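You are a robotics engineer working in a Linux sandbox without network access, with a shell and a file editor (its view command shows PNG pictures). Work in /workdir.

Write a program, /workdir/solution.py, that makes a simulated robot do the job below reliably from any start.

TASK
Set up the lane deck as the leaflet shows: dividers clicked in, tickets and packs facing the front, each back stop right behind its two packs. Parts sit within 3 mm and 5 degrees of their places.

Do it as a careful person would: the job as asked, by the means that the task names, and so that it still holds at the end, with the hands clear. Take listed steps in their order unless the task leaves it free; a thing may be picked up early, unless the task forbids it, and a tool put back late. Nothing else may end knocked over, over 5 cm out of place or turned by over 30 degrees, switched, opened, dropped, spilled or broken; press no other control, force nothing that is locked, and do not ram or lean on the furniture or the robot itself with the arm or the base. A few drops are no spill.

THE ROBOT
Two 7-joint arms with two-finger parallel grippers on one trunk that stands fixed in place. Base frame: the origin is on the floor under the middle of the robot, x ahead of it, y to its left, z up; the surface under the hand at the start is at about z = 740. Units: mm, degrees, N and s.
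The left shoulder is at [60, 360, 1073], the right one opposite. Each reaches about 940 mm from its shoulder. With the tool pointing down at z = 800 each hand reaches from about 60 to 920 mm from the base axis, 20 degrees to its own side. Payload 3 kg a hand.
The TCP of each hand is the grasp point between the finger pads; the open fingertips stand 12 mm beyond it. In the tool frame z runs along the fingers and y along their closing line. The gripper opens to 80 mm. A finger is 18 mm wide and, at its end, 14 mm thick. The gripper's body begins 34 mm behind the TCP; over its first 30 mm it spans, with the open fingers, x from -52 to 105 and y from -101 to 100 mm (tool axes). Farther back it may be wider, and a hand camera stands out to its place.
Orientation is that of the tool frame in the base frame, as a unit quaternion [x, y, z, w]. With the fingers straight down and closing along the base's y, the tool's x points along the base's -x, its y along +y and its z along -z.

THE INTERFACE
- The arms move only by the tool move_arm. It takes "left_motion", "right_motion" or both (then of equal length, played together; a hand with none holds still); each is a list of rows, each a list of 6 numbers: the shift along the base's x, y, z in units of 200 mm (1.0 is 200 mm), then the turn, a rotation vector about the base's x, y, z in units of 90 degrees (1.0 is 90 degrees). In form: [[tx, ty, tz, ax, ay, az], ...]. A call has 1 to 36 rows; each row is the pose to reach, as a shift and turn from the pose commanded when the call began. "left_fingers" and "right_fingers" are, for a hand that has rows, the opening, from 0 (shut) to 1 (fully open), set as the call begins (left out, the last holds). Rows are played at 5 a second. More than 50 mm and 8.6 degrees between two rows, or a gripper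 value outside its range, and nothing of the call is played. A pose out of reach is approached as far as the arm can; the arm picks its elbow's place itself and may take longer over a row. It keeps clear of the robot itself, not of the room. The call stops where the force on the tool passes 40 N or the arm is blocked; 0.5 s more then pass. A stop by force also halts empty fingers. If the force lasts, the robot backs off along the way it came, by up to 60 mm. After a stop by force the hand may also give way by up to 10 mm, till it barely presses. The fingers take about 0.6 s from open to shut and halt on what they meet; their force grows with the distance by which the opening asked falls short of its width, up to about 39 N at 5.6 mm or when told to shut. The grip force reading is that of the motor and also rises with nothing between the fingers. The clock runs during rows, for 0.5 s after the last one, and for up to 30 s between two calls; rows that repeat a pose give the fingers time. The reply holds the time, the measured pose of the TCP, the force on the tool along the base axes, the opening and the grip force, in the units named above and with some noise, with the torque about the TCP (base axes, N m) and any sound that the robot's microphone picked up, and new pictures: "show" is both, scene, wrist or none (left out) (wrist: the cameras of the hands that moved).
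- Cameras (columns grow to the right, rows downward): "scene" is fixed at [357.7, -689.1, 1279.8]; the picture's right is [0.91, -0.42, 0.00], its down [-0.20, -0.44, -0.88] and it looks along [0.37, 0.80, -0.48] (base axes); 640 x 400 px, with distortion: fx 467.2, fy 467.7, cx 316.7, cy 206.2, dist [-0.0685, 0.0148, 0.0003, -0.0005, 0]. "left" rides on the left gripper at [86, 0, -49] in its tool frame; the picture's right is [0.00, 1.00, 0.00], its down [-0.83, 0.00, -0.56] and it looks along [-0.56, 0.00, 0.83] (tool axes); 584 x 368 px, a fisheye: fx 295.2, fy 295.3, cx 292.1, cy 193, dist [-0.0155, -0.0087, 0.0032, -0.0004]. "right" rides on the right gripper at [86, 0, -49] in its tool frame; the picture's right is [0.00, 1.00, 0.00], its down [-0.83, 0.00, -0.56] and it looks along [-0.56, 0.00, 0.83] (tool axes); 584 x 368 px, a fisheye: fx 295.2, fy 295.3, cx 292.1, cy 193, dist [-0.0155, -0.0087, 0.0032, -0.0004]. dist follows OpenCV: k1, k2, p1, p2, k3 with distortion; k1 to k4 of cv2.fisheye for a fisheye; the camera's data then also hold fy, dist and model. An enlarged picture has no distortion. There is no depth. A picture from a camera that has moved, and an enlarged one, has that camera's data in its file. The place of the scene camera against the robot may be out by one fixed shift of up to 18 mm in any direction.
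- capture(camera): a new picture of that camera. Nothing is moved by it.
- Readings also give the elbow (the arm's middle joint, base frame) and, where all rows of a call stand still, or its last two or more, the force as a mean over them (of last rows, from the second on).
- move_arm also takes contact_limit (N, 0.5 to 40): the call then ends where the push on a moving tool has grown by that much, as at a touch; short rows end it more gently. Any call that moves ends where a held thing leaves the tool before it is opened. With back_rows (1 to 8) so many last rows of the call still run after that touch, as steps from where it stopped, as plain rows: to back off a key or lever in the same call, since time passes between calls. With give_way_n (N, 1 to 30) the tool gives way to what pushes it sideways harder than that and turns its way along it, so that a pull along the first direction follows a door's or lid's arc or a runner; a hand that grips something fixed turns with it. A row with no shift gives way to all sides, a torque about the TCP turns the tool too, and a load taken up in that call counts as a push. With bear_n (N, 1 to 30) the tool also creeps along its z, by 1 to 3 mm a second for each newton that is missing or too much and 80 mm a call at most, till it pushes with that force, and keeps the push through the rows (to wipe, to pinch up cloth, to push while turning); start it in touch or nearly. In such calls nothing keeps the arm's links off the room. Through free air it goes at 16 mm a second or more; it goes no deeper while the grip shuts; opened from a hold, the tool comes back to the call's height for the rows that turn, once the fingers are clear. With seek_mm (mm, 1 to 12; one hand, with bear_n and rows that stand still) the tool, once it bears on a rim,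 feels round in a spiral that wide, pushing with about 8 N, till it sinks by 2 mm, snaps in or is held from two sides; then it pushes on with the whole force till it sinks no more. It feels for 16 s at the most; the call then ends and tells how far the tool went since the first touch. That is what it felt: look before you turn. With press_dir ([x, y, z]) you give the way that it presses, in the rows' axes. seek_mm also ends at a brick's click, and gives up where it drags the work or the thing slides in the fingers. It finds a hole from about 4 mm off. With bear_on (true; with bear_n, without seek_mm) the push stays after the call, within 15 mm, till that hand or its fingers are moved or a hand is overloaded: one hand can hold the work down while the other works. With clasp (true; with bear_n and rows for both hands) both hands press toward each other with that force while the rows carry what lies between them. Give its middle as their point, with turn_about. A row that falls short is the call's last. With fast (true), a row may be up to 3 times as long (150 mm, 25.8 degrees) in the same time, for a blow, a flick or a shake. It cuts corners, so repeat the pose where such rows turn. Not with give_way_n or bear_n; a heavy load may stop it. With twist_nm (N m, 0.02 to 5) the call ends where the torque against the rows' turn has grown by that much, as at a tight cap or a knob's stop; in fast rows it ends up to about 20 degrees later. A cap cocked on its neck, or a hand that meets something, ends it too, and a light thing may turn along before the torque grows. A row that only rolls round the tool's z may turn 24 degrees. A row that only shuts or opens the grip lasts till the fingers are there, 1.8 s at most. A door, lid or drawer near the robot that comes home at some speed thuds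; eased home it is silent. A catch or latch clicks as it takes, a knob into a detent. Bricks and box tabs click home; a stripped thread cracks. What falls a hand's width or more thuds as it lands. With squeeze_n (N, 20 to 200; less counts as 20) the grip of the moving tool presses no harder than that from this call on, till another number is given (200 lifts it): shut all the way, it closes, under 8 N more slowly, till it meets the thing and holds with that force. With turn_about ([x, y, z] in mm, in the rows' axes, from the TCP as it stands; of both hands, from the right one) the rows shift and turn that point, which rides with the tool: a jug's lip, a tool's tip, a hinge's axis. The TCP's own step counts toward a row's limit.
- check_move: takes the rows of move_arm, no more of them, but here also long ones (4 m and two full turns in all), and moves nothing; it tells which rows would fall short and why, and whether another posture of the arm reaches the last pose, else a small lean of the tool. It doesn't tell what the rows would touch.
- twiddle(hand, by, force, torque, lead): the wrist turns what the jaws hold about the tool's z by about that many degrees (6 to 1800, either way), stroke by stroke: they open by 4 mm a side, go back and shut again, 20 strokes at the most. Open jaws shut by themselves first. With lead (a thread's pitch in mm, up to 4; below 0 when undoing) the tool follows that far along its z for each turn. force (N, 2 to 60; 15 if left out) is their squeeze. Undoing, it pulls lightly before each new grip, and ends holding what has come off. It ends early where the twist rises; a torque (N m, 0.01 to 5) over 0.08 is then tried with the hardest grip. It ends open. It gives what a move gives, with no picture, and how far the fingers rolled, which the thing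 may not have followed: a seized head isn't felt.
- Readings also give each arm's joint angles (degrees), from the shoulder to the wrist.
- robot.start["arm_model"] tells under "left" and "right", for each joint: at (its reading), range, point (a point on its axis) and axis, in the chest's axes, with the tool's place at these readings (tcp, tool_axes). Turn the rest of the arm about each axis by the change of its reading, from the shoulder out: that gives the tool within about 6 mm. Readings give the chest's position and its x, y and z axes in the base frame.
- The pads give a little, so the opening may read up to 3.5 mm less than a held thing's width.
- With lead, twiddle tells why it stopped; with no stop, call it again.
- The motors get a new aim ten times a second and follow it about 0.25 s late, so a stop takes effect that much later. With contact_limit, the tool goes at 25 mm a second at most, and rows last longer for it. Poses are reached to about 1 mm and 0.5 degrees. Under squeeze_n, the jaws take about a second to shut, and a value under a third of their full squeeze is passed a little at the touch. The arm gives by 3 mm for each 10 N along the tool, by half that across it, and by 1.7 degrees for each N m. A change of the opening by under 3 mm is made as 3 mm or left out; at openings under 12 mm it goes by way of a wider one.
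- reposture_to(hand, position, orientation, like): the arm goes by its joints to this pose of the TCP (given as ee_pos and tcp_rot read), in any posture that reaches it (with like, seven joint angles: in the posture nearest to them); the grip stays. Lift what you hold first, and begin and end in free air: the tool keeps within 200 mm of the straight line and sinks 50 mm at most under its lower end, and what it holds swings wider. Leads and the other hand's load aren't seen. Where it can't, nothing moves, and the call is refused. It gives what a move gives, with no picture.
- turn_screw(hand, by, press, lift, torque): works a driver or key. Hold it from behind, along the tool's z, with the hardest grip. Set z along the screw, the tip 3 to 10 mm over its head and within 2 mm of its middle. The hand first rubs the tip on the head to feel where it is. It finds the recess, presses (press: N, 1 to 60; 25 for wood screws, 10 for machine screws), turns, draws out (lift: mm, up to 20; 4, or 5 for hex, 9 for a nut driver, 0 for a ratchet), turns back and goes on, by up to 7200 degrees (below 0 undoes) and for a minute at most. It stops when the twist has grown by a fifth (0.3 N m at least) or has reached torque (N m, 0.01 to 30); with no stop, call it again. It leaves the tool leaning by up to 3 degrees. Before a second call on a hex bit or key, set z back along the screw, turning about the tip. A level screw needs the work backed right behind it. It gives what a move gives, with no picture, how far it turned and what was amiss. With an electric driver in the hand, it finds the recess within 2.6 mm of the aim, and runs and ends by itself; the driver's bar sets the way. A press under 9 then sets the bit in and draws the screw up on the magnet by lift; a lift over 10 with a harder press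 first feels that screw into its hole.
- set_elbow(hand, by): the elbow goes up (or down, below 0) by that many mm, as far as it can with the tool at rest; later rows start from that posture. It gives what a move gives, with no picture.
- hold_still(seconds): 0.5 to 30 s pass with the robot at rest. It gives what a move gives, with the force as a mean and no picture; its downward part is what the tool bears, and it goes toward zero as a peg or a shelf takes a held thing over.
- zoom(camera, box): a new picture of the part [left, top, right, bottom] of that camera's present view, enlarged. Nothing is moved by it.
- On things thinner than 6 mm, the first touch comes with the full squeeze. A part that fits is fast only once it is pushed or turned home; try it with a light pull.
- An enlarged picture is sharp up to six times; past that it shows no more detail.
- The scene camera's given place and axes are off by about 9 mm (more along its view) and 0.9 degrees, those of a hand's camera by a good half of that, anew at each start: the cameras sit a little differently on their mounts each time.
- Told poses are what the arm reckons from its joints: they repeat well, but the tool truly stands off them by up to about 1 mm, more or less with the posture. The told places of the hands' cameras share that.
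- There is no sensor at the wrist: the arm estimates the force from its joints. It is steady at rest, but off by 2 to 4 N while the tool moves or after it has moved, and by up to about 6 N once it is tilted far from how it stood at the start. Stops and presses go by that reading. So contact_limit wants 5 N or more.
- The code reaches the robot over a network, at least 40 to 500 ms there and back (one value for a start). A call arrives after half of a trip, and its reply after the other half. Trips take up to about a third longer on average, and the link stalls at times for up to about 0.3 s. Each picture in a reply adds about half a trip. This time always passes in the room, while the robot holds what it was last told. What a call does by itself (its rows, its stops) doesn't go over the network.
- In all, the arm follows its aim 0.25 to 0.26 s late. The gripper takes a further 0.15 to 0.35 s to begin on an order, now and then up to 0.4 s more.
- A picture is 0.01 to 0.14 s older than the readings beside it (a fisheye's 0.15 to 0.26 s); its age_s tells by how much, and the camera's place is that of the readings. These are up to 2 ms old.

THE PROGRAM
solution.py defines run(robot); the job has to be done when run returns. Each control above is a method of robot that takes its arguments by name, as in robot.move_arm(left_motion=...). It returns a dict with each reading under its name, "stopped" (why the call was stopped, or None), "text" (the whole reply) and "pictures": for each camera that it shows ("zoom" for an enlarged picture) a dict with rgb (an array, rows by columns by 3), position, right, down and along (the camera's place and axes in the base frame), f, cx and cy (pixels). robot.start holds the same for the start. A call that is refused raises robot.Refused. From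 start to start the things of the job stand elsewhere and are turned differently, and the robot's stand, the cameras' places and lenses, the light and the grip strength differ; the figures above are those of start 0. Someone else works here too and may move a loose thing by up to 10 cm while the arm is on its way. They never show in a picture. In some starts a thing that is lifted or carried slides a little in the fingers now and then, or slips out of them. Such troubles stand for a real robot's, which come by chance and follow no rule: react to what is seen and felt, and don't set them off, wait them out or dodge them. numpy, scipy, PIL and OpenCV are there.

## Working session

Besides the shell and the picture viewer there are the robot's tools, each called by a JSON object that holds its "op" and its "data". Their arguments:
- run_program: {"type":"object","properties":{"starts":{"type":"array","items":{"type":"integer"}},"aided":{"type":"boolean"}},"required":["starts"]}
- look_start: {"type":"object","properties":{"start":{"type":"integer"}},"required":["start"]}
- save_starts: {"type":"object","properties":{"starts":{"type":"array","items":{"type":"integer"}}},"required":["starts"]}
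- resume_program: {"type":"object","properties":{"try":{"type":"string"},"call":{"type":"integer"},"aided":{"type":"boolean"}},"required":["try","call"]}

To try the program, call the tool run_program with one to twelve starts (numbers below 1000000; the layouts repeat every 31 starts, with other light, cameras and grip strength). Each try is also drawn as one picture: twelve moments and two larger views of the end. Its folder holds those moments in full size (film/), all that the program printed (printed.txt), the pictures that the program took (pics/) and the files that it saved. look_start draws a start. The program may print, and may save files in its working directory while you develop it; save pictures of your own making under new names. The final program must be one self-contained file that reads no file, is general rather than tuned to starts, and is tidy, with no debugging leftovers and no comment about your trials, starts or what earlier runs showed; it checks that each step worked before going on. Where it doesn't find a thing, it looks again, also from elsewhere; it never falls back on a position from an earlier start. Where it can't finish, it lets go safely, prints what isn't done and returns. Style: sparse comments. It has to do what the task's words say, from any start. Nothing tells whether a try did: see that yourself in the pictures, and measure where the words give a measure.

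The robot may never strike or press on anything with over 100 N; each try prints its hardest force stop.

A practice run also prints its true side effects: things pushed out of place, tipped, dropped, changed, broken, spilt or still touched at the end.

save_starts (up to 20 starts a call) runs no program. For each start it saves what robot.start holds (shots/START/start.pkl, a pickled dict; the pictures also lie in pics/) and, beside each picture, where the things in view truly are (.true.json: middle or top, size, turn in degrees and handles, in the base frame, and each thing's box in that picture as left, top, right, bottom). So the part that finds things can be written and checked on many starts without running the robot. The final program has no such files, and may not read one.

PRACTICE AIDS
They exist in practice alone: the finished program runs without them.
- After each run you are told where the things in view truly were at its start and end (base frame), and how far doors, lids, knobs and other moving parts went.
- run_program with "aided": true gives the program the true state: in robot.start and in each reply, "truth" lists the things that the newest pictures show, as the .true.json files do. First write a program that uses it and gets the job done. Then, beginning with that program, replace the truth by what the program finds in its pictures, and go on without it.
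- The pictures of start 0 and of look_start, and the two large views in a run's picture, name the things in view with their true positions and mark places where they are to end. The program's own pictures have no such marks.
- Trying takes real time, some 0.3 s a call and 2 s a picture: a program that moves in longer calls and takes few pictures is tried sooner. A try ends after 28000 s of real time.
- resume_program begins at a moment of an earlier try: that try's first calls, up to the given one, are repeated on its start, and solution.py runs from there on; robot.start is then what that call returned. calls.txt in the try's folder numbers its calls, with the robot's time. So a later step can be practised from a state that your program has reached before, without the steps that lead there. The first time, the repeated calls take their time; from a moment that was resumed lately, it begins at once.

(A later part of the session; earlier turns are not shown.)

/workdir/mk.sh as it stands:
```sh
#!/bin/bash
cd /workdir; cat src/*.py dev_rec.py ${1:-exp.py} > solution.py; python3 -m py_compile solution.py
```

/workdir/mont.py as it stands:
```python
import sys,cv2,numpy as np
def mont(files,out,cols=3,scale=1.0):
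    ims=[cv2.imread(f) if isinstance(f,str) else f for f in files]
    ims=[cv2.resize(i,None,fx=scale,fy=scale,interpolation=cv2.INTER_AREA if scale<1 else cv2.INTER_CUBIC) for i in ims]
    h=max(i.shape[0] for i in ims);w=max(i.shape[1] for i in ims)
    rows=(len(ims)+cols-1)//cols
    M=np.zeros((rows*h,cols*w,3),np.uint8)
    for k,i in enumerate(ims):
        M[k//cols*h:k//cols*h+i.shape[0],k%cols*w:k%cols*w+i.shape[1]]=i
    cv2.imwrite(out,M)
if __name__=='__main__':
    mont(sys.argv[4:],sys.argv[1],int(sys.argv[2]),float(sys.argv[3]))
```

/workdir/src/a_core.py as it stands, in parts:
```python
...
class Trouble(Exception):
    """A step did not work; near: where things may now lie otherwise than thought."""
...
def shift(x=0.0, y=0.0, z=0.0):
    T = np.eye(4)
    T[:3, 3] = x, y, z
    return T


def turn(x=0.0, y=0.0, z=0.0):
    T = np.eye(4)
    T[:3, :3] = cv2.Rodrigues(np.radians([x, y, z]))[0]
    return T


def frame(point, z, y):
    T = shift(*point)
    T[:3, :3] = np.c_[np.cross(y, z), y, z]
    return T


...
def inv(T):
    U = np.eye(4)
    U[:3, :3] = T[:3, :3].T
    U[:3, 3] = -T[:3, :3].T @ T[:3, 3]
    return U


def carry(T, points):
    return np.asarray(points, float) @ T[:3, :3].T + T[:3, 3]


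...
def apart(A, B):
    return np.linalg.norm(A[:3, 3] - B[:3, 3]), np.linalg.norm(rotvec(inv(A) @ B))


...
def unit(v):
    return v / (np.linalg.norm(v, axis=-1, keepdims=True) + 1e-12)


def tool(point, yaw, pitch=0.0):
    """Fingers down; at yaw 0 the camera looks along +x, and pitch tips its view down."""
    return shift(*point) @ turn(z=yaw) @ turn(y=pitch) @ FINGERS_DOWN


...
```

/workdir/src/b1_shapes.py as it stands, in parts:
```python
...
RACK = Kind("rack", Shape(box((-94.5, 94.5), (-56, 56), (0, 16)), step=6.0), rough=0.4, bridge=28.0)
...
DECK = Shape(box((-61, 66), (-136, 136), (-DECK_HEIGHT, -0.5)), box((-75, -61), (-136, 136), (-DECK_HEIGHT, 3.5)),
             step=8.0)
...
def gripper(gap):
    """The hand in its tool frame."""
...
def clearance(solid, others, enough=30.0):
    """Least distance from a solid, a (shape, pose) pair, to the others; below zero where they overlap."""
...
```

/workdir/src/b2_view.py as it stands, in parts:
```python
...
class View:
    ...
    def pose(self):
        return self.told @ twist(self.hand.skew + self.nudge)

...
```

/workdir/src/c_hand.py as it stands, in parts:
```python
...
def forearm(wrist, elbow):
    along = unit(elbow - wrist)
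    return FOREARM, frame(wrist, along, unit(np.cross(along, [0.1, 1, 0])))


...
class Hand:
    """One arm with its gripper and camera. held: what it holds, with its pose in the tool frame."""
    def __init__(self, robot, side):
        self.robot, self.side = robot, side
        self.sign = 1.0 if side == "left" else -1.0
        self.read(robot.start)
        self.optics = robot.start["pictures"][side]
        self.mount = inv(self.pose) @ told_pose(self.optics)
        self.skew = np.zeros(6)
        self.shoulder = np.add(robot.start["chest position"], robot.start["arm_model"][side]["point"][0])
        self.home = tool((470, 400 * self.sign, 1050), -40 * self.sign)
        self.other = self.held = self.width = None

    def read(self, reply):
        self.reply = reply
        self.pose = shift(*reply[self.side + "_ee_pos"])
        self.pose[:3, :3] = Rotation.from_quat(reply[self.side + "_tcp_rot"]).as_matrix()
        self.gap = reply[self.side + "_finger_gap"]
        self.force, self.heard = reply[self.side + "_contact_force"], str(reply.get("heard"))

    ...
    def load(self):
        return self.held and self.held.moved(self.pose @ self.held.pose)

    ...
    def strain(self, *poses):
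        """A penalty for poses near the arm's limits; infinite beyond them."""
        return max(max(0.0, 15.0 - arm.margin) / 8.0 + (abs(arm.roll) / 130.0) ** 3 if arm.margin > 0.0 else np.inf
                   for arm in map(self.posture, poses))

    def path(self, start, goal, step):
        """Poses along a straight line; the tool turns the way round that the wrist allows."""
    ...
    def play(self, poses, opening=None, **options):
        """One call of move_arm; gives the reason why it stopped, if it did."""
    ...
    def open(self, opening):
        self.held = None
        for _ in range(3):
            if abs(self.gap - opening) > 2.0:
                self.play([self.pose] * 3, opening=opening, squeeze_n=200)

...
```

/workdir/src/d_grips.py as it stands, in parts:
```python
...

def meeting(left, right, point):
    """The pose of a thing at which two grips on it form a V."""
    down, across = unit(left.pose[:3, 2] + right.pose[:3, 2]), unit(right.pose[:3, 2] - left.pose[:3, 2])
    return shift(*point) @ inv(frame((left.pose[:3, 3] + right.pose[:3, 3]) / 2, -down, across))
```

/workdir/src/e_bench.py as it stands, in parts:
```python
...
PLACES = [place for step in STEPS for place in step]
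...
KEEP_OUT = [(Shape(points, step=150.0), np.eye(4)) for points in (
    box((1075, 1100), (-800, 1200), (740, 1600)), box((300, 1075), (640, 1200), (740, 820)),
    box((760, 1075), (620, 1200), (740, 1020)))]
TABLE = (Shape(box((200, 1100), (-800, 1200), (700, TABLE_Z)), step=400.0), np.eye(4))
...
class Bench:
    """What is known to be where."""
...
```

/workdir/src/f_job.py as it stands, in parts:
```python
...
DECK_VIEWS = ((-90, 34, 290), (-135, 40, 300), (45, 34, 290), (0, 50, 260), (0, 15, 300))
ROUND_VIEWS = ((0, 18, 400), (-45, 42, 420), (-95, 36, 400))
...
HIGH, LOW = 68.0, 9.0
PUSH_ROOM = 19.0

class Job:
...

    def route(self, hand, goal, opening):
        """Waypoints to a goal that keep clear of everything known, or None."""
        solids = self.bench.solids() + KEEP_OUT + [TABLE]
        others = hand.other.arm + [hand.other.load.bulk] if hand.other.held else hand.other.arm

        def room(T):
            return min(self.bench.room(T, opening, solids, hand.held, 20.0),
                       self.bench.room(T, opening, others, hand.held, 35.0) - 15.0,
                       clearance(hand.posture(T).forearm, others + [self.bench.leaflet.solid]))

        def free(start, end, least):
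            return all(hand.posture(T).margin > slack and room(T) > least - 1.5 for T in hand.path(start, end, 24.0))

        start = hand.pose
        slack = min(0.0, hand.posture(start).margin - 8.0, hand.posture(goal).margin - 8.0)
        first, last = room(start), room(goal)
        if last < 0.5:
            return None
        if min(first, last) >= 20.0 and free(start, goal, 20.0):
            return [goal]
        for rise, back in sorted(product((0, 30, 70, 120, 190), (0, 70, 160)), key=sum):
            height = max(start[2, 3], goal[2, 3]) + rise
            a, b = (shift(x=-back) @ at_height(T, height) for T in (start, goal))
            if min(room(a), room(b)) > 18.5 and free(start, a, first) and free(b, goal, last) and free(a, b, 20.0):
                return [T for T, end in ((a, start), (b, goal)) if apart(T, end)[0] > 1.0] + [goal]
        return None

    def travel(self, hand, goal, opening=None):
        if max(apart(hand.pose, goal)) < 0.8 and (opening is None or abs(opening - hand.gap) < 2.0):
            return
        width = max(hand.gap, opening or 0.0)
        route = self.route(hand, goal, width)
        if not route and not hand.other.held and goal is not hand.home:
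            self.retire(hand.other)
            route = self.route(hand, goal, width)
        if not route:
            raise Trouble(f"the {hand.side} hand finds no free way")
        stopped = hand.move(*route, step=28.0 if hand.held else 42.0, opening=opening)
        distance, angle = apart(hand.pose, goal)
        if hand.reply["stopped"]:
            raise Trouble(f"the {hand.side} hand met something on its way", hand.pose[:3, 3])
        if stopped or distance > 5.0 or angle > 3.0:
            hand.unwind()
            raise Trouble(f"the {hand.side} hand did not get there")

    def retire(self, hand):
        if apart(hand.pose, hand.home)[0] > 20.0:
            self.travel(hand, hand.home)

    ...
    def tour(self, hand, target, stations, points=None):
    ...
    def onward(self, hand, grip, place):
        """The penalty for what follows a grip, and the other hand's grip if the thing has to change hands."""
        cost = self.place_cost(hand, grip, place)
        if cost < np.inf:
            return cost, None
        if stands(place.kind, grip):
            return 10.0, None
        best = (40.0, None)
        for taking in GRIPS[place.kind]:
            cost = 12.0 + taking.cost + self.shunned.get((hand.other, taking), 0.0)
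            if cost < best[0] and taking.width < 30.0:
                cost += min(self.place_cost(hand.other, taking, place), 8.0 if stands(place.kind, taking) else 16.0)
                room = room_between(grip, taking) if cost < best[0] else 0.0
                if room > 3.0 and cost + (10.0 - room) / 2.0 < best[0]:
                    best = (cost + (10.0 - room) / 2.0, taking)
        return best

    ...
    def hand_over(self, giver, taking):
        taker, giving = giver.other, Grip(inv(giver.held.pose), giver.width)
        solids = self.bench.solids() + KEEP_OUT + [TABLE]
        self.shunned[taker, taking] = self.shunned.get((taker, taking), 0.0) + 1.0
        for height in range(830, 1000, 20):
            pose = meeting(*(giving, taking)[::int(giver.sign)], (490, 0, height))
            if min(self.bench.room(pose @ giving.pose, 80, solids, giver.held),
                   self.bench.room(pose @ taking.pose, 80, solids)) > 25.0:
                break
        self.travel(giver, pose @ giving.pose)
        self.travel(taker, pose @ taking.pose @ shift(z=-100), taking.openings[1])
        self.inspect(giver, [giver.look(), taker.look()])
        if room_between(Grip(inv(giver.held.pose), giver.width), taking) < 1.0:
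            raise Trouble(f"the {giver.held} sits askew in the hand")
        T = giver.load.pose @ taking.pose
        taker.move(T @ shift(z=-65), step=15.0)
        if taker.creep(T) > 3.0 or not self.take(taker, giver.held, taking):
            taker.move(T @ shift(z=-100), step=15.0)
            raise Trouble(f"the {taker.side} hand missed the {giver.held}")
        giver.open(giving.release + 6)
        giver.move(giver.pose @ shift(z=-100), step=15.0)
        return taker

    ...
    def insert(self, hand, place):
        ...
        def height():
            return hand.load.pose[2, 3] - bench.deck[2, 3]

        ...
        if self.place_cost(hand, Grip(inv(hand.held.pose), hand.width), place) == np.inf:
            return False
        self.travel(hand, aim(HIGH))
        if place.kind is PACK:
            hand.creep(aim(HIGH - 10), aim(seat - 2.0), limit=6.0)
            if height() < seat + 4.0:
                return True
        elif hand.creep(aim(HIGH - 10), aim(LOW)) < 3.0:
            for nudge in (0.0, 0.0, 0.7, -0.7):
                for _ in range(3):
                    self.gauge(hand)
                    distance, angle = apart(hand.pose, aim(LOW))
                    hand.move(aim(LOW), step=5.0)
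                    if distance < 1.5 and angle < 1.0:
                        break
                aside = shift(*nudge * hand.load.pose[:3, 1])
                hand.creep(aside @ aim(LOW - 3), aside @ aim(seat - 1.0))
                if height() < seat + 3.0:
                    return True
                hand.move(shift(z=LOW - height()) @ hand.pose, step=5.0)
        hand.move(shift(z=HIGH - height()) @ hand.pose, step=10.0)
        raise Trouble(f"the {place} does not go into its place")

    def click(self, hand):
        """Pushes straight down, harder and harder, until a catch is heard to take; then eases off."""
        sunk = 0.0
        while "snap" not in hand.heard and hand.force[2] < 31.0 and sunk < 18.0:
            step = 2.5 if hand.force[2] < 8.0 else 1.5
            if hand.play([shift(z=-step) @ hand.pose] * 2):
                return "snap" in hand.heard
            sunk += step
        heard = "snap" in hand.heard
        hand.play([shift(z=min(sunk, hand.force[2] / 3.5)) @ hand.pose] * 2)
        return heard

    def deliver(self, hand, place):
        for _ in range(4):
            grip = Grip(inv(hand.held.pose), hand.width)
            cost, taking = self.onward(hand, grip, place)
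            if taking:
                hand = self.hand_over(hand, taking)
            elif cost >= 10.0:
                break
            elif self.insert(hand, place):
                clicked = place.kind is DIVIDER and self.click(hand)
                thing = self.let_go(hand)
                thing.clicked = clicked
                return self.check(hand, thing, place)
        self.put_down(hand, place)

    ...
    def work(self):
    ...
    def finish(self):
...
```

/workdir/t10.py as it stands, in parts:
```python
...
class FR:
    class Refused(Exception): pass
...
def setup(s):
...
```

```bash
cd /workdir && python3 - <<'E'
def sub(f,a,b,n=1):
    s=open(f).read(); assert s.count(a)==n,(f,a,s.count(a)); open(f,'w').write(s.replace(a,b))
def between(f,a,b,new):
    s=open(f).read(); i=s.index(a); j=s.index(b,i); open(f,'w').write(s[:i]+new+s[j:])
F='src/f_job.py'
between(F,'    def route(self','    def travel(','''    def route(self, hand, goal, opening):
        """Waypoints to a goal that keep clear of everything known, or None."""
        bench, other = self.bench, hand.other
        solids, arm = bench.solids() + KEEP_OUT + [TABLE], other.arm + [other.load.bulk] if other.held else other.arm

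        def leeway(T):
            posture = hand.posture(T)
            return np.array([bench.room(T, opening, solids, hand.held, ROOM),
                             bench.room(T, opening, arm, hand.held, ROOM + 15.0) - 15.0,
                             clearance(posture.forearm, arm + [bench.leaflet.solid], ROOM),
                             min(posture.margin, 0.0) + ROOM])

        def free(start, end, least=ROOM):
            poses = hand.path(start, end, 24.0)
            return all(np.all(leeway(T) > least - 1.5) for T in poses[::4] + poses)

        def exits(T, least):
            ways = [0 * Z] + [length * unit(way) for length in (40, 90, 150, 230) for way in (
                Z, -T[:3, 2], Z - X, -X, hand.sign * Y, hand.sign * Y + Z, hand.sign * Y - X)]
            clear = (shift(*way) @ T for way in ways if leeway(shift(*way) @ T).min() > ROOM - 1.5)
            return [U for U in clear if free(T, U, least)]

        start = hand.pose
        first, last = leeway(start) - [0, 3, 6, 8], leeway(goal) - [0, 3, 6, 8]
        if last[0] < 0.5 or last[1:3].min() < (-15.0 if other.held else 5.0):
            return None
        if min(first[0], last[0]) >= ROOM and free(start, goal):
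            return [goal]
        routes = [[a, b, goal] for a, b in product(exits(start, first), exits(goal, last))]
        routes.sort(key=lambda route: np.linalg.norm(np.diff([T[:3, 3] for T in [start] + route], axis=0), axis=1).sum())
        for a, b, _ in routes[:150] + routes[150::5]:
            if free(a, b):
                return [T for T, end in ((a, start), (b, goal)) if apart(T, end)[0] > 1.0] + [goal]
        return None

''')
sub(F,'PUSH_ROOM = 19.0','ROOM, PUSH_ROOM = 20.0, 19.0')
E
cat > dry.py <<'E'
# dry run of the motion logic with perfect sight
from t10 import *
import off,traceback
class Dry(FR):
    def __init__(s,st):
        s.start=st; s.state={k:v for k,v in st.items() if k!='pictures'}; s.state.update(stopped=None,time_s=0.); s.job=None; s.notes=[]; s.calls=0
    def move_arm(s,**k):
        s.calls+=1
        for h in s.job.hands:
            rows=k.get(h.side+'_motion')
            if not rows: continue
            assert 1<=len(rows)<=36
            if k.get(h.side+'_fingers') is not None:
                g=80*k[h.side+'_fingers']; s.state[h.side+'_finger_gap']=g if g>0 else s.width
            prev=h.pose; gap=round(s.state[h.side+'_finger_gap'])
            for r in rows:
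                T=turn(*np.array(r[3:])*90)@h.pose; T[:3,3]=h.pose[:3,3]+200*np.array(r[:3])
                d,a=apart(prev,T)
                if d>50 or a>8.6: raise s.Refused(f'row {d:.0f} {a:.1f}')
                prev=T; p=h.posture(T)
                if p.margin<-6: s.notes.append(('margin',round(p.spare),round(p.swivel),round(p.bend),round(p.roll),*STACK))
                if d>0.1:
                    c=clearance((gripper(gap),T),h.other.arm,20)
                    if c<3: s.notes.append(('hands',round(c),*STACK))
                    c=clearance((gripper(gap),T),s.job.bench.solids()+KEEP_OUT,5)
                    if c<-1 and not {'grasp','let_go','push','press'}&set(STACK): s.notes.append(('touch',round(c),*STACK))
                    if h.held:
                        c=clearance((h.held.kind.bulk,T@h.held.pose),[x for x in s.job.bench.solids() if x[0] not in(DECK,RACK.shape)]+KEEP_OUT,5)
                        if c<-1 and 'slide_rack' not in STACK: s.notes.append(('load',round(c),*STACK))
            s.state['time_s']+=0.7+0.2*len(rows)
            s.state[h.side+'_ee_pos']=T[:3,3]; s.state[h.side+'_tcp_rot']=Rotation.from_matrix(T[:3,:3]).as_quat()
            F=p.forearm[1]; s.state[h.side+'_elbow']=carry(F,[0,0,400])
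        return dict(s.state)
STACK=[]; LOG=[]
def wrap_(name):
    f=getattr(Job,name)
    def g(self,*a,**k):
        STACK.append(name)
        if name in('hand_over','put_down','slide_rack','retire','press','search') and (name!='retire' or apart(a[0].pose,a[0].home)[0]>20): LOG.append(name[0].upper() if name!='search' else '?')
        try: return f(self,*a,**k)
        finally: STACK.pop()
    setattr(Job,name,g)
for n in 'grasp let_go push press hand_over put_down slide_rack insert face travel retire search pick'.split(): wrap_(n)
Hand.look=lambda s,p=None:None
Bench.confirm=lambda s,*a:True
Bench.track_deck=lambda s,*a,**k:None
Job.inspect=lambda s,*a,**k:None
Job.click=lambda s,h:True
_take=Job.take
def take(s,h,t,g): s.robot.width=g.width; r=_take(s,h,t,g); s.robot.width=0; return r
Job.take=take
def begin(s):
    for h in s.hands:
        s.retire(h.other); s.tour(h,s.bench.deck[:3,3],DECK_VIEWS)
def survey(s,leaning=False):
    for h in s.hands:
        s.retire(h.other); s.tour(h,(690,s.bench.deck[1,3]+260*h.sign,760),ROUND_VIEWS)
Job.begin=begin; Job.survey=survey; Bench.take_stock=lambda s,*a,**k:None
def make(n):
    job,m=setup(n); r=Dry(job.robot.start); r.job=job; job.robot=r; r.width=0
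    for h in job.hands: h.robot=r
    return job
def go(n,job):
    r=job.robot; t0=time.time(); LOG.clear()
    try: job.work(); job.finish()
    except Exception: traceback.print_exc()
    print(n,'seated',sum(map(job.bench.seated,PLACES)),''.join(LOG),f"sim {r.state['time_s']:.0f} calls {r.calls} cpu {time.time()-t0:.0f}",list({x[:1]+x[-2:]:x for x in r.notes}.values())[:4],flush=True)
if __name__=='__main__':
    for n in map(int,sys.argv[1:]) if sys.argv[1:] else range(31): go(n,make(n))
E
export OMP_NUM_THREADS=1 OPENBLAS_NUM_THREADS=1; (timeout 550 python3 dry.py 1 16 3 > d1.txt 2>&1 &  timeout 550 python3 dry.py 6 2 26 > d2.txt 2>&1; wait); cat d1.txt d2.txt | uniq -c | cut -c1-300
```

```text
      1 1 seated 16 RRRRRRR sim 704 calls 246 cpu 54 [('load', -2, 'insert')]
      1 16 seated 16 RRRRHRRHRSRRRRRS sim 853 calls 293 cpu 60 [('margin', 372, 72, 43, 167, 'hand_over', 'travel'), ('margin', 371, 72, 42, 168, 'hand_over'), ('margin', 370, 73, 41, 169, 'hand_over'), ('margin', 365, 76, 40, 170, 'hand_over')]
      1 the left hand finds no free way
      1 3 seated 16 RRRRRRSRRRPRRS sim 796 calls 279 cpu 57 [('load', -2, 'insert')]
      1 6 seated 16 RRRRSRRRRPRRS sim 796 calls 279 cpu 60 [('load', -2, 'insert')]
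      1 2 seated 16 RRRRHRRSRRRRRSR sim 865 calls 292 cpu 57 [('margin', 373, 77, 41, 175, 'hand_over', 'travel'), ('margin', 362, 83, 39, 175, 'hand_over'), ('margin', 370, 79, 40, 176, 'hand_over'), ('margin', 362, 83, 39, 177, 'hand_over')]
      1 26 seated 16 RRRRHRRRPRR sim 778 calls 273 cpu 59 [('margin', 372, 72, 43, 167, 'hand_over', 'travel'), ('margin', 371, 72, 42, 168, 'hand_over'), ('margin', 370, 73, 42, 169, 'hand_over'), ('margin', 366, 76, 40, 170, 'hand_over')]
```

```bash
cd /workdir && grep -v "deck \[" runs/018_start47/printed.txt | sed -n 22,110p | cut -c1-150
```

```text
      confirm divider views[16] True [ 0.4  0.8  0.   0.  -0.  -0.3] 0.8 ERR [ 1.1  0.5 -0.5] y-0.2 tilt0
  grasp left <divider [619.1 364.5 765.5] h1 u1.00> grip(w3 at[ 0.  0. 41.] in[ 0.  0. -1.]) t=102
      confirm divider views[17] True [-0.8 -0.8 -0.  -0.   0.   0.1] 0.97 ERR [ 0.3 -0.2 -0.5] y-0.1 tilt0
insert left <divider [   0.  -120.    15.5] h0 u1.00> t=120
      inspect views[18, 19] [ 0.4  0.3  1.  -0.  -0.2 -0. ] 0.86 ERR [-0.1  0.2 -0.4] y-0.2 tilt0
      inspect views[20, 21] [ 0.1 -0.2 -0.3 -0.2 -0.  -0. ] 0.84 ERR [ 0.7 -0.2 -0.6] y-0.2 tilt0
  ~ left stopped in row 9 (left hand): the force on the tool changed by as much  short 3.5 F [-0.1, -1.2, 2.8] gap 3.0
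  ~ left   short 2.4 F [-1.9, 0.0, 8.0] gap 3.0
  ~ left   short 1.4 F [-2.8, 0.6, 10.2] gap 3.0
  ~ left   short 1.5 F [-3.4, 1.2, 12.0] gap 3.0
  ~ left   short 1.3 F [-4.9, 2.1, 16.1] gap 3.0
  ~ left   short 1.5 F [-3.7, 1.2, 17.2] gap 3.0
  ~ left   short 1.4 F [-5.4, 2.2, 21.0] gap 3.0
  ~ left  snap short 0.9 F [-8.5, 4.9, 22.0] gap 3.0
  ~ left   short 6.3 F [-4.0, 1.8, 9.9] gap 3.0
  click True
~ left   short 4.0 F [-0.5, -0.8, 0.5] gap 15.0
    confirm divider views[22, 23] True [ 0.1 -0.5  1.1 -0.3 -0.   0.2] 0.86 ERR [ 0.4 -0.3  0.7] y0.2 tilt0
  CHECK divider 0.0 0.0 0.0 0.0 seated
pick <divider [642.6 405.5 765.5] h-1 u1.00> <divider [  0.  -40.   15.5] h0 u1.00> t=155
      confirm divider views[24] True [-0.5  1.2  0.   0.  -0.  -0.1] 0.85 ERR [ 0.1  0.7 -0.5] y0.3 tilt0
  grasp left <divider [642.1 406.7 765.5] h-1 u1.00> grip(w3 at[ 0.  0. 41.] in[ 0.  0. -1.]) t=160
      confirm divider views[25] True [ 0.  -1.1 -0.  -0.   0.  -0.1] 0.98 ERR [ 0.1 -0.4 -0.5] y0.3 tilt0
insert left <divider [  0.  -40.   15.5] h0 u1.00> t=178
      inspect views[26, 27] [-0.4  0.2  1.  -0.1  0.2 -0.1] 0.8 ERR [ 0.1 -0.  -0.5] y-0.1 tilt0
      inspect views[28, 29] [-0.   0.   0.4  0.  -0.1  0. ] 0.84 ERR [-0.  -0.3  0.5] y-0.1 tilt0
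  ~ left stopped in row 9 (left hand): the force on the tool changed by as much  short 3.9 F [-1.5, -0.6, 1.2] gap 3.0
  ~ left   short 2.4 F [-3.3, 0.4, 6.5] gap 3.0
  ~ left   short 2.5 F [-4.9, 1.1, 10.7] gap 3.0
  ~ left   short 1.4 F [-6.4, 1.7, 12.9] gap 3.0
  ~ left   short 1.5 F [-8.1, 2.7, 17.0] gap 3.0
  ~ left   short 1.4 F [-6.6, 1.7, 18.3] gap 3.0
  ~ left   short 1.5 F [-8.2, 2.4, 22.4] gap 3.0
  ~ left   short 1.4 F [-8.6, 2.7, 24.1] gap 3.0
  ~ left  snap short 1.0 F [-12.5, 5.3, 27.7] gap 3.0
  ~ left   short 8.0 F [-6.4, 1.7, 11.5] gap 3.0
  click True
~ left   short 5.0 F [0.0, -1.1, 1.5] gap 15.0
    confirm divider views[30, 31] True [-0.5 -0.1  0.2  0.3  0.5  0.4] 0.8 ERR [ 0.3 -0.3  0.3] y0.3 tilt0
  CHECK divider 0.0 0.0 0.0 0.0 seated
pick <divider [684.1 484.3 745. ] h-10 u-0.12> <divider [ 0.  40.  15.5] h0 u1.00> t=214
      confirm divider views[32] True [-0.  -0.1  0.5  0.  -0.  -0. ] 0.94 ERR [ 0.2  0.8 -0. ] y0.2 tilt97
  grasp left <divider [684.2 484.8 745. ] h-10 u-0.12> grip(w52 at[28.  0. 26.] in[0. 1. 0.]) t=220
      confirm divider views[33] True [-0.6  0.1 -0.5  0.   0.1  0. ] 0.96 ERR [-0.4  0.4 -0. ] y0.1 tilt97
hand_over left grip(w3 at[-20.5   0.   42.5] in[ 0.5  0.  -0.9]) t=236
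    inspect views[34, 35] [-2.2 -0.5  0.5 -3.8 -0.7  0.4] 0.77 ERR [ 1.5 -1.6  0.1] y-28.3 tilt59
insert right <divider [ 0.  40.  15.5] h0 u1.00> t=265
      inspect views[36, 37] [ 2.7 -0.6 -0.7 -0.  -0.5 -0.1] 0.91 ERR [ 0.3 -0.1 -0.8] y-0.5 tilt0
      inspect views[38, 39] [-0.5  0.1 -0.4 -0.1  0.2  0.1] 0.85 ERR [ 0.4 -0.4 -0.2] y0.1 tilt0
  ~ right stopped in row 9 (right hand): the force on the tool changed by as muc  short 2.9 F [3.1, 1.8, 0.0] gap 3.0
  ~ right   short 2.4 F [2.3, 0.2, 5.1] gap 3.0
  ~ right   short 2.4 F [1.8, -0.8, 8.1] gap 3.0
  ~ right   short 1.4 F [0.9, -1.4, 10.4] gap 3.0
  ~ right   short 1.4 F [-0.2, -3.0, 14.0] gap 3.0
  ~ right   short 1.5 F [-0.7, -3.5, 15.6] gap 3.0
  ~ right   short 1.5 F [-1.6, -4.7, 18.9] gap 3.0
  ~ right   short 1.4 F [-0.7, -3.8, 19.8] gap 3.0
  ~ right   short 1.5 F [-1.8, -6.3, 21.7] gap 3.0
  ~ right   short 1.5 F [-1.9, -5.8, 24.9] gap 3.0
  ~ right   short 1.5 F [-2.2, -6.0, 26.6] gap 3.0
  ~ right  snap short 0.9 F [-5.7, -10.4, 28.4] gap 3.0
  ~ right   short 8.0 F [-3.1, -5.3, 15.2] gap 3.0
  click True
~ right   short 8.6 F [0.3, 2.9, -3.0] gap 15.0
    confirm divider views[40, 41] True [ 0.1 -0.1  1.2 -0.  -0.  -0.1] 0.79 ERR [0.3 0.1 0.5] y-0.3 tilt0
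  CHECK divider 0.0 0.0 0.0 0.0 seated
pick <divider [632.6 300.6 745. ] h-8 u-0.12> <divider [  0.  120.   15.5] h0 u1.00> t=336
      confirm divider views[42] True [ 0.7 -0.1  0.4 -0.  -0.1 -0. ] 0.73 ERR [ 1.3  0.9 -0. ] y-0.0 tilt97
  grasp left <divider [633.3 300.9 745. ] h-8 u-0.12> grip(w52 at[-28.   0.  26.] in[0. 1. 0.]) t=340
      confirm divider views[43] True [-1.6  0.1 -0.7  0.   0.2  0. ] 0.95 ERR [-0.4  0.5 -0. ] y-0.2 tilt97
hand_over left grip(w3 at[20.5  0.  42.5] in[-0.5  0.  -0.9]) t=367
    inspect views[44, 45] [-0.9 -1.9  2.1 -5.5  0.2 -0.7] 0.78 ERR [ 1.5 -1.1  0.8] y26.9 tilt58
put_down right <divider [  0.  120.   15.5] h0 u1.00> t=399
the left hand finds no free way
put_down right <divider [  0.  120.   15.5] h0 u1.00> t=399
the left hand finds no free way
put_down right <divider [  0.  120.   15.5] h0 u1.00> t=399
the left hand finds no free way
put_down right <divider [  0.  120.   15.5] h0 u1.00> t=399
the left hand finds no free way
put_down right <divider [  0.  120.   15.5] h0 u1.00> t=399
the left hand finds no free way
put_down right <divider [  0.  120.   15.5] h0 u1.00> t=399
the left hand finds no free way
put_down right <divider [  0.  120.   15.5] h0 u1.00> t=399
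the left hand finds no free way
put_down right <divider [  0.  120.   15.5] h0 u1.00> t=399
the left hand finds no free way
put_down right <divider [  0.  120.   15.5] h0 u1.00> t=399
```

```bash
cd /workdir && awk '/^slide_rack/{f=1} f' runs/018_start37/printed.txt | head -62 | cut -c1-150
```

```text
slide_rack [-79.4   9.6   0. ] t=284
      confirm violet price fence views[52] True [-0.4 -0.  -0.   0.  -0.  -0.1] 0.95 ERR [-0.   0.8 -0. ] y-0.2 tilt0
  grasp left <violet price fence [815.  299.8 766. ] h-78 u1.00> grip(w4 at[ 0.  0. 31.] in[ 0.  0. -1.]) t=287
      confirm violet price fence views[53] True [-0.1 -0.5  0.   0.  -0.  -0. ] 0.9 ERR [-0.5  0.7 -0. ] y-0.2 tilt0
pick <violet price fence [735.9 309.1 765.8] h-78 u1.00> <violet price fence [-68. -80.  10.] h-90 u1.00> t=308
      confirm violet price fence views[54] True [ 0.1  1.3 -0.  -0.   0.   0.4] 0.97 ERR [ 1.2  0.3 -0.2] y0.1 tilt0
  grasp left <violet price fence [737.2 309.3 765.8] h-78 u1.00> grip(w4 at[-2.3  0.  31.3] in[-0.3  0.  -1. ]) t=313
      confirm violet price fence views[55] True [-0.4 -1.6  0.   0.  -0.  -0.2] 1.0 ERR [-0.5  0.3 -0.2] y-0.1 tilt0
insert left <violet price fence [-68. -80.  10.] h-90 u1.00> t=328
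      deck [-0.6  1.2  0.1] 0.92 [0.3, 0.1]
      inspect views[56, 57] [ 0.5 -0.2  1.   0.5 -0.5 -0. ] 0.93 ERR [-0.6  0.8  0.7] y0.2 tilt1
      deck [ 0.1  0.  -0.1] 1.0 [0.2, 0.1]
      inspect views[58, 59] [-0.4  0.7  0.5  0.4  0.4  0.3] 0.82 ERR [-0.7  1.3  1. ] y0.4 tilt0
    deck [-0.1  0.   0.1] 0.94 [0.3, 0.2]
    confirm violet price fence views[60, 61] True [ 0.4 -0.3 -1.   0.6 -0.3 -0.2] 0.83 ERR [-0.1  0.3 -0.1] y-0.3 tilt1
  CHECK violet price fence 0.0 0.0 0.0 0.0 seated
pick <orange price fence [814.4 325.5 766. ] h-78 u1.00> <orange price fence [-68.   0.  10.] h-90 u1.00> t=355
      confirm orange price fence views[62] True [ 0.8  0.1 -0.  -0.  -0.   0.2] 0.93 ERR [ 0.7  0.7 -0. ] y0.1 tilt0
  grasp left <orange price fence [814.7 324.7 766. ] h-78 u1.00> grip(w4 at[ 0.  0. 31.] in[ 0.  0. -1.]) t=360
      confirm orange price fence views[63] True [-0.5 -1.   0.  -0.  -0.   0.2] 0.69 ERR [-0.4  1.  -0. ] y0.2 tilt0
insert left <orange price fence [-68.   0.  10.] h-90 u1.00> t=376
      deck [-0.3 -0.3 -0.1] 0.89 [0.4, 0.4]
      inspect views[64, 65] [ 1.9 -0.1  0.8  0.9  0.5  0.2] 0.8 ERR [-0.2 -0.4  1. ] y0.4 tilt0
      deck [0.7 0.2 0.4] 0.71 [0.1, 0.1]
      inspect views[66, 67] [-1.3 -0.  -0.4  0.   0.7 -0.1] 0.78 ERR [-0.5  0.2  1. ] y-0.0 tilt1
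  ~ left stopped in row 8 (left hand): the force on the tool changed by as much  short 3.1 F [0.4, -1.5, 1.2] gap 3.8
    deck [-0.1 -0.1 -0.1] 0.81 [0.1, 0.1]
    confirm orange price fence views[68, 69] True [ 0.5  0.  -1.1  0.8  0.  -0.6] 0.7 ERR [-0.3 -0.6  0.6] y-0.2 tilt0
  CHECK orange price fence 0.0 0.0 0.0 0.0 seated
pick <green price fence [775.1 317.2 766. ] h-78 u1.00> <green price fence [-68.  80.  10.] h-90 u1.00> t=399
      confirm green price fence views[70] True [ 0.6 -0.7 -0.   0.  -0.  -0. ] 0.95 ERR [-0.4  0.5 -0. ] y-0.1 tilt0
  grasp left <green price fence [774.6 316.5 766. ] h-78 u1.00> grip(w4 at[ 0.  0. 31.] in[ 0.  0. -1.]) t=404
      confirm green price fence views[71] True [-0.7 -0.  -0.  -0.  -0.   0.3] 0.8 ERR [-0.6  1.2 -0. ] y0.2 tilt0
insert left <green price fence [-68.  80.  10.] h-90 u1.00> t=419
      deck [-0.  -0.4 -0.3] 0.89 [0.2, 0.1]
      inspect views[72, 73] [-0.1  0.2  0.2  0.5  0.8  0.1] 0.9 ERR [-0.6  1.1  0.8] y0.6 tilt0
      deck [-0.1  0.1 -0.1] 0.9 [0.0, 0.0]
      inspect views[74, 75] [ 0.3  0.2 -0.2  0.6 -0.2  0.4] 0.86 ERR [-0.2  1.3  0. ] y0.5 tilt1
      deck [ 0.2 -0.2  0.1] 1.0 [0.1, 0.0]
      inspect views[76, 77] [-0.2 -0.1  0.  -0.   0.3 -0.1] 0.85 ERR [-0.7  1.3  0.9] y-0.0 tilt2
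  ~ left stopped in row 6 (left hand): the force on the tool changed by as much  short 13.6 F [0.1, 1.3, 2.0] gap 3.8
      deck [-0.2  0.1 -0.1] 0.85 [0.0, 0.0]
      inspect views[78, 79] [ 0.1  0.2 -0.2  0.3 -0.1 -0. ] 0.88 ERR [-0.3  1.3 -0.2] y0.0 tilt1
    deck [ 0.3 -0.1  0.1] 1.0 [0.1, 0.1]
    confirm green price fence views[80, 81] True [ 1.5 -1.2  0.1  0.2 -0.6 -0.8] 0.92 ERR [-0.7 -0.6  0.4] y-0.2 tilt0
  CHECK green price fence 0.0 0.0 0.0 0.0 seated
pick <violet pack [ 597.2 -204.1  768. ] h-112 u1.00> <violet pack [-46. -80.  28.] h-90 u1.00> t=448
      confirm violet pack views[82] True [ 0.6  0.3  0.  -0.  -0.   0. ] 0.95 ERR [0.3 0.2 0. ] y-0.2 tilt0
  grasp right <violet pack [ 597.3 -204.8  768. ] h-112 u1.00> grip(w26 at[ 0.  0. 47.] in[ 0.  0. -1.]) t=453
      confirm violet pack views[83] True [-1.3 -0.4  0.   0.  -0.  -1. ] 0.79 ERR [0.4 1.5 0. ] y-1.1 tilt0
insert right <violet pack [-46. -80.  28.] h-90 u1.00> t=469
the left hand finds no view of the violet pack
insert right <violet pack [-46. -80.  28.] h-90 u1.00> t=474
the left hand finds no view of the violet pack
insert right <violet pack [-46. -80.  28.] h-90 u1.00> t=474
the left hand finds no view of the violet pack
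insert right <violet pack [-46. -80.  28.] h-90 u1.00> t=474
the left hand finds no view of the violet pack
insert right <violet pack [-46. -80.  28.] h-90 u1.00> t=474
the left hand finds no view of the violet pack
insert right <violet pack [-46. -80.  28.] h-90 u1.00> t=474
the left hand finds no view of the violet pack
```

```bash
cd /workdir && python3 - <<'E'
def sub(f,a,b,n=1):
    s=open(f).read(); assert s.count(a)==n,(f,a,s.count(a)); open(f,'w').write(s.replace(a,b))
def between(f,a,b,new):
    s=open(f).read(); i=s.index(a); j=s.index(b,i); open(f,'w').write(s[:i]+new+s[j:])
F='src/f_job.py'; G='src/d_grips.py'
s=open(G).read(); s=s[:s.index('def meeting(')]+'''def meeting(giver, giving, taking):
    """The penalty, and the pose of a thing, for two grips on it to form a V in front of the robot."""
    left, right = (giving.pose, taking.pose)[::int(giver.sign)]
    vee = inv(frame((left + right)[:3, 3] / 2, -unit((left + right)[:3, 2]), unit((right - left)[:3, 2])))
    options = []
    for yaw in (0, -20, 20, -40, 40):
        pose = shift(490, 0, 840) @ turn(z=yaw) @ vee
        options.append((abs(yaw) / 40 + sum(hand.strain(pose @ grip.pose, shift(z=60) @ pose @ grip.pose @ shift(z=-100))
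                                            for hand, grip in ((giver, giving), (giver.other, taking))), pose))
    return min(options, key=lambda entry: entry[0])
'''
open(G,'w').write(s)
sub(F,'''                if room > 3.0 and cost + (10.0 - room) / 2.0 < best[0]:
                    best = (cost + (10.0 - room) / 2.0, taking)
''','''                if room > 3.0:
                    cost += (10.0 - room) / 2.0 + meeting(hand, grip, taking)[0]
                    best = min(best, (cost, taking), key=lambda entry: entry[0])
''')
sub(F,'''        for height in range(830, 1000, 20):
            pose = meeting(*(giving, taking)[::int(giver.sign)], (490, 0, height))
''','''        for rise in range(0, 170, 20):
            pose = shift(z=rise) @ meeting(giver, giving, taking)[1]
''')
between(F,'    def click(self','    def deliver(','''    def click(self, hand):
        """Pushes straight down, harder and harder, until a catch is heard to take; then eases off."""
        sunk = 0.0
        while "snap" not in hand.heard and np.linalg.norm(hand.force) < 36.0 and sunk < 28.0:
            step = 3.0 if hand.force[2] < 12.0 else 2.0 if hand.force[2] < 24.0 else 1.2
            if hand.play([shift(z=-step) @ hand.pose] * 2):
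                return "snap" in hand.heard
            sunk += step
        heard = "snap" in hand.heard
        if sunk > 3.0:
            hand.play([shift(z=sunk - 3.0) @ hand.pose] * 2)
        return heard

''')
sub(F,'for nudge in (0.0, 0.0, 0.7, -0.7):','for nudge in ((0, 0), (0, 0), (0.8, 0), (-0.8, 0), (0, 0.7), (0, -0.7)):')
sub(F,'aside = shift(*nudge * hand.load.pose[:3, 1])','aside = shift(*hand.load.pose[:3, :2] @ nudge)')
sub(F,'''                if height() < seat + 3.0:''','''                if height() < seat + 5.5:''')
E
export OMP_NUM_THREADS=1 OPENBLAS_NUM_THREADS=1; (timeout 570 python3 dry.py 16 13 21 0 3 4 5 7 > d1.txt 2>&1 &  timeout 570 python3 dry.py 2 26 8 9 10 11 12 14 > d2.txt 2>&1; wait); cat d1.txt d2.txt | uniq -c | cut -c1-250
```

```text
      1 16 seated 16 RRRRHRHRRSRRRRRS sim 848 calls 291 cpu 63 [('load', -2, 'insert')]
      1 13 seated 16 RRRRRHSRRRRS sim 803 calls 276 cpu 53 [('load', -2, 'insert'), ('touch', -5, 'slide_rack'), ('touch', -6, 'slide_rack'), ('touch', -3, 'slide_rack')]
      5 the left hand finds no free way
      1 21 seated 16 RRRRHRRRRRRRRRR sim 769 calls 271 cpu 58 [('load', -2, 'insert')]
      1 0 seated 16 RRRRRRRRR sim 717 calls 249 cpu 60 [('load', -2, 'insert')]
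      1 the left hand finds no free way
      1 3 seated 16 RRRRRRSRRRPRRS sim 796 calls 279 cpu 62 [('load', -2, 'insert')]
      1 4 seated 16 RRRRSRRRRSR sim 768 calls 270 cpu 48 [('load', -2, 'insert'), ('touch', -2, 'slide_rack'), ('touch', -4, 'slide_rack')]
      1 5 seated 16 RRRRRRRRR sim 719 calls 249 cpu 50 [('load', -2, 'insert')]
      1 7 seated 16 RRRRSRRRRRS sim 773 calls 270 cpu 45 [('load', -2, 'insert'), ('touch', -2, 'slide_rack'), ('touch', -5, 'slide_rack')]
      1 2 seated 16 RRRRHRSRRRRRSR sim 810 calls 283 cpu 63 [('load', -2, 'insert')]
      1 26 seated 16 RRRRHRRRPRR sim 782 calls 273 cpu 59 [('load', -2, 'insert')]
      1 the left hand finds no free way
      1 8 seated 16 RRRRRRSRRRRPRRS sim 812 calls 282 cpu 62 [('load', -2, 'insert')]
      1 9 seated 16 RRRRRRRRRR sim 725 calls 251 cpu 55 [('load', -2, 'insert')]
      1 10 seated 16 RRRRRRSRRRRS sim 771 calls 269 cpu 52 [('load', -2, 'insert')]
      1 11 seated 16 RRRRRRSRRRRS sim 769 calls 271 cpu 42 [('load', -2, 'insert'), ('touch', -4, 'slide_rack'), ('touch', -5, 'slide_rack')]
      1 12 seated 16 RRRRSRRSR sim 759 calls 268 cpu 44 [('load', -2, 'insert'), ('touch', -2, 'slide_rack'), ('touch', -6, 'slide_rack'), ('touch', -7, 'slide_rack')]
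      1 14 seated 16 RRRRRRSRRRRRRS sim 782 calls 275 cpu 42 [('load', -2, 'insert'), ('touch', -4, 'slide_rack'), ('touch', -3, 'slide_rack'), ('touch', -1, 'slide_rack')]
```

```bash
cd /workdir && cat >> dry.py <<'E'
E
python3 - <<'E'
s=open('/workdir/dry.py').read()
s=s.replace("def make(n):",'''_T=Trouble.__init__
def _ti(s,text,near=None):
    _T(s,text,near)
    f=sys._getframe(1); L=f.f_locals
    if 'goal' in L:
        h=L['hand']; b=L['self'].bench; so=b.solids()+KEEP_OUT+[TABLE]
        d=lambda T:(T[:3,3].round(),T[:3,2].round(2),round(b.room(T,L['width'],so,h.held)),round(b.room(T,L['width'],h.other.arm,h.held)),round(clearance(h.posture(T).forearm,h.other.arm+[b.leaflet.solid])),round(h.posture(T).margin))
        print('  ',STACK,str(h.held),L['width'],'start',*d(h.pose),'goal',*d(L['goal']),'other',h.other.pose[:3,3].round())
Trouble.__init__=_ti
def make(n):''')
s=s.replace("if c<-1 and not {'grasp','let_go','push','press'}","if c<-1 and not {'grasp','let_go','push','press','slide_rack'}").replace("if c<-1 and 'slide_rack' not in STACK","if c<-2.5 and 'slide_rack' not in STACK")
open('/workdir/dry.py','w').write(s)
E
export OMP_NUM_THREADS=1 OPENBLAS_NUM_THREADS=1; (timeout 570 python3 dry.py 21 15 17 18 19 20 22 > d1.txt 2>&1 &  timeout 570 python3 dry.py 3 23 24 25 27 28 29 30 > d2.txt 2>&1; wait); cat d1.txt d2.txt | uniq -c | cut -c1-280
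```

```text
      1    ['pick', 'grasp', 'travel'] None 80.0 start [533.  42. 968.] [ 0.11 -0.42 -0.9 ] 30 30 30 34 goal [ 453. -301.  857.] [ 0.  0. -1.] 30 -15 -22 28 other [ 470. -400. 1050.]
      1 the left hand finds no free way
      1    ['pick', 'grasp', 'travel'] None 80.0 start [420. 195. 998.] [ 0.31 -0.31 -0.9 ] 30 30 30 18 goal [ 453. -301.  857.] [ 0.  0. -1.] 30 -15 -22 28 other [ 470. -400. 1050.]
      1 the left hand finds no free way
      1    ['pick', 'grasp', 'travel'] None 80.0 start [420. 195. 998.] [ 0.31 -0.31 -0.9 ] 30 30 30 18 goal [ 453. -301.  857.] [ 0.  0. -1.] 30 -15 -22 28 other [ 470. -400. 1050.]
      1 the left hand finds no free way
      1    ['pick', 'grasp', 'travel'] None 80.0 start [513.  70. 998.] [ 0.22 -0.38 -0.9 ] 30 30 30 23 goal [ 453. -301.  857.] [ 0.  0. -1.] 30 -15 -22 28 other [ 470. -400. 1050.]
      1 the left hand finds no free way
      1    ['pick', 'grasp', 'travel'] None 80.0 start [539. 185. 942.] [ 0.22 -0.38 -0.9 ] 30 30 30 24 goal [ 453. -301.  857.] [ 0.  0. -1.] 30 -15 -22 28 other [ 470. -400. 1050.]
      1 the left hand finds no free way
      1 21 seated 16 RRRRHRRRRRRRRRR sim 769 calls 271 cpu 56 []
      1 15 seated 16 RRRRRRRRR sim 719 calls 248 cpu 55 []
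      1 17 seated 16 RRRRRRSRRRRRS sim 774 calls 270 cpu 53 []
      1 18 seated 16 RRRRRRRRRR sim 721 calls 251 cpu 47 []
      1    ['pick', 'grasp', 'travel'] None 80.0 start [530.  92. 968.] [ 0.11 -0.42 -0.9 ] 30 30 30 37 goal [ 469. -284.  857.] [ 0.  0. -1.] 30 -3 -3 34 other [ 470. -400. 1050.]
      1 the left hand finds no free way
      1    ['pick', 'grasp', 'travel'] None 80.0 start [417. 245. 998.] [ 0.31 -0.31 -0.9 ] 30 30 30 27 goal [ 469. -284.  857.] [ 0.  0. -1.] 30 -3 -3 34 other [ 470. -400. 1050.]
      1 the left hand finds no free way
      1 19 seated 16 RRRRSRRRRRPRRS sim 808 calls 281 cpu 58 []
      1 20 seated 16 RRRRSRRRRRS sim 774 calls 268 cpu 55 []
      1    ['pick', 'grasp', 'travel'] None 80.0 start [420. 194. 997.] [ 0.31 -0.31 -0.9 ] 30 30 30 18 goal [ 456. -241.  857.] [ 0.  0. -1.] 30 5 20 78 other [ 470. -400. 1050.]
      1 the left hand finds no free way
      1    ['pick', 'grasp', 'travel'] None 80.0 start [513.  70. 997.] [ 0.22 -0.38 -0.9 ] 30 30 30 23 goal [ 456. -241.  857.] [ 0.  0. -1.] 30 5 20 78 other [ 470. -400. 1050.]
      1 the left hand finds no free way
      1    ['pick', 'grasp', 'travel'] None 80.0 start [539. 185. 941.] [ 0.22 -0.38 -0.9 ] 30 30 30 24 goal [ 456. -241.  857.] [ 0.  0. -1.] 30 5 20 78 other [ 470. -400. 1050.]
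      1 the left hand finds no free way
      1 22 seated 16 RRRRRRSRRRRRRS sim 789 calls 273 cpu 46 []
      1    ['pick', 'grasp', 'travel'] None 80.0 start [468. 109. 997.] [ 0.22 -0.38 -0.9 ] 30 30 30 23 goal [ 462. -309.  857.] [ 0.  0. -1.] 30 -8 -22 17 other [ 470. -400. 1050.]
      1 the left hand finds no free way
      1 3 seated 16 RRRRRRSRRRPRRS sim 796 calls 279 cpu 60 []
      1 23 seated 16 RRRRRRSRRRS sim 767 calls 266 cpu 57 []
      1 24 seated 16 RRRRSRRRRRSR sim 776 calls 272 cpu 51 []
      1 25 seated 16 RRRRSRRRRRRS sim 776 calls 271 cpu 51 []
      1 27 seated 16 RRRRSRRRRPRSR sim 786 calls 280 cpu 53 []
      1 28 seated 16 RRRRSRRRRRRS sim 763 calls 265 cpu 50 []
      1    ['pick', 'grasp', 'travel'] None 80.0 start [ 624. -336.  997.] [ 0.    0.44 -0.9 ] 30 30 30 90 goal [500. 255. 851.] [ 0.  0. -1.] 30 19 15 41 other [ 470.  400. 1050.]
      1 the right hand finds no free way
      1    ['pick', 'grasp', 'travel'] None 80.0 start [ 624. -336.  997.] [ 0.    0.44 -0.9 ] 30 30 30 90 goal [500. 255. 851.] [ 0.  0. -1.] 30 19 15 41 other [ 470.  400. 1050.]
      1 the right hand finds no free way
      1 29 seated 16 RRRRRRSRRRRRRS sim 779 calls 273 cpu 49 []
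      1 30 seated 16 RRRRSRRRRRS sim 774 calls 269 cpu 44 []
```

```bash
cd /workdir && python3 - <<'E'
def sub(f,a,b,n=1):
    s=open(f).read(); assert s.count(a)==n,(f,a,s.count(a)); open(f,'w').write(s.replace(a,b))
H='src/c_hand.py'
sub(H,'tool((470, 400 * self.sign, 1050), -40 * self.sign)','tool((410, 470 * self.sign, 1050), -30 * self.sign)')
sub(H,'''        """A penalty for poses near the arm's limits; infinite beyond them."""
        return max(max(0.0, 15.0 - arm.margin) / 8.0 + (abs(arm.roll) / 130.0) ** 3 if arm.margin > 0.0 else np.inf
                   for arm in map(self.posture, poses))
''','''        """A penalty for poses near the arm's limits or far on the other arm's side; infinite beyond the limits."""
        across = max(0.0, -self.sign * poses[0][1, 3] - 170.0) / 20.0
        return across + max(max(0.0, 15.0 - arm.margin) / 8.0 + (abs(arm.roll) / 130.0) ** 3 if arm.margin > 0 else np.inf
                            for arm in map(self.posture, poses))
''')
E
export OMP_NUM_THREADS=1 OPENBLAS_NUM_THREADS=1; (timeout 570 python3 dry.py 21 19 22 > d1.txt 2>&1 &  timeout 570 python3 dry.py 3 8 29 > d2.txt 2>&1; wait); cat d1.txt d2.txt | uniq -c | cut -c1-280; ./mk.sh
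```

```text
      1 21 seated 16 RRRRHRRRRR sim 742 calls 259 cpu 49 []
      1 19 seated 16 RRRRSRRRPRRS sim 803 calls 277 cpu 57 []
      1 22 seated 16 RRRRRRSRRRS sim 768 calls 264 cpu 47 []
      1 3 seated 16 RRRRRRSRRPRRS sim 799 calls 277 cpu 53 []
      1 8 seated 16 RRRRSRRRPRS sim 790 calls 275 cpu 50 []
      1 29 seated 16 RRRRSRRRRRRS sim 775 calls 269 cpu 50 []
```

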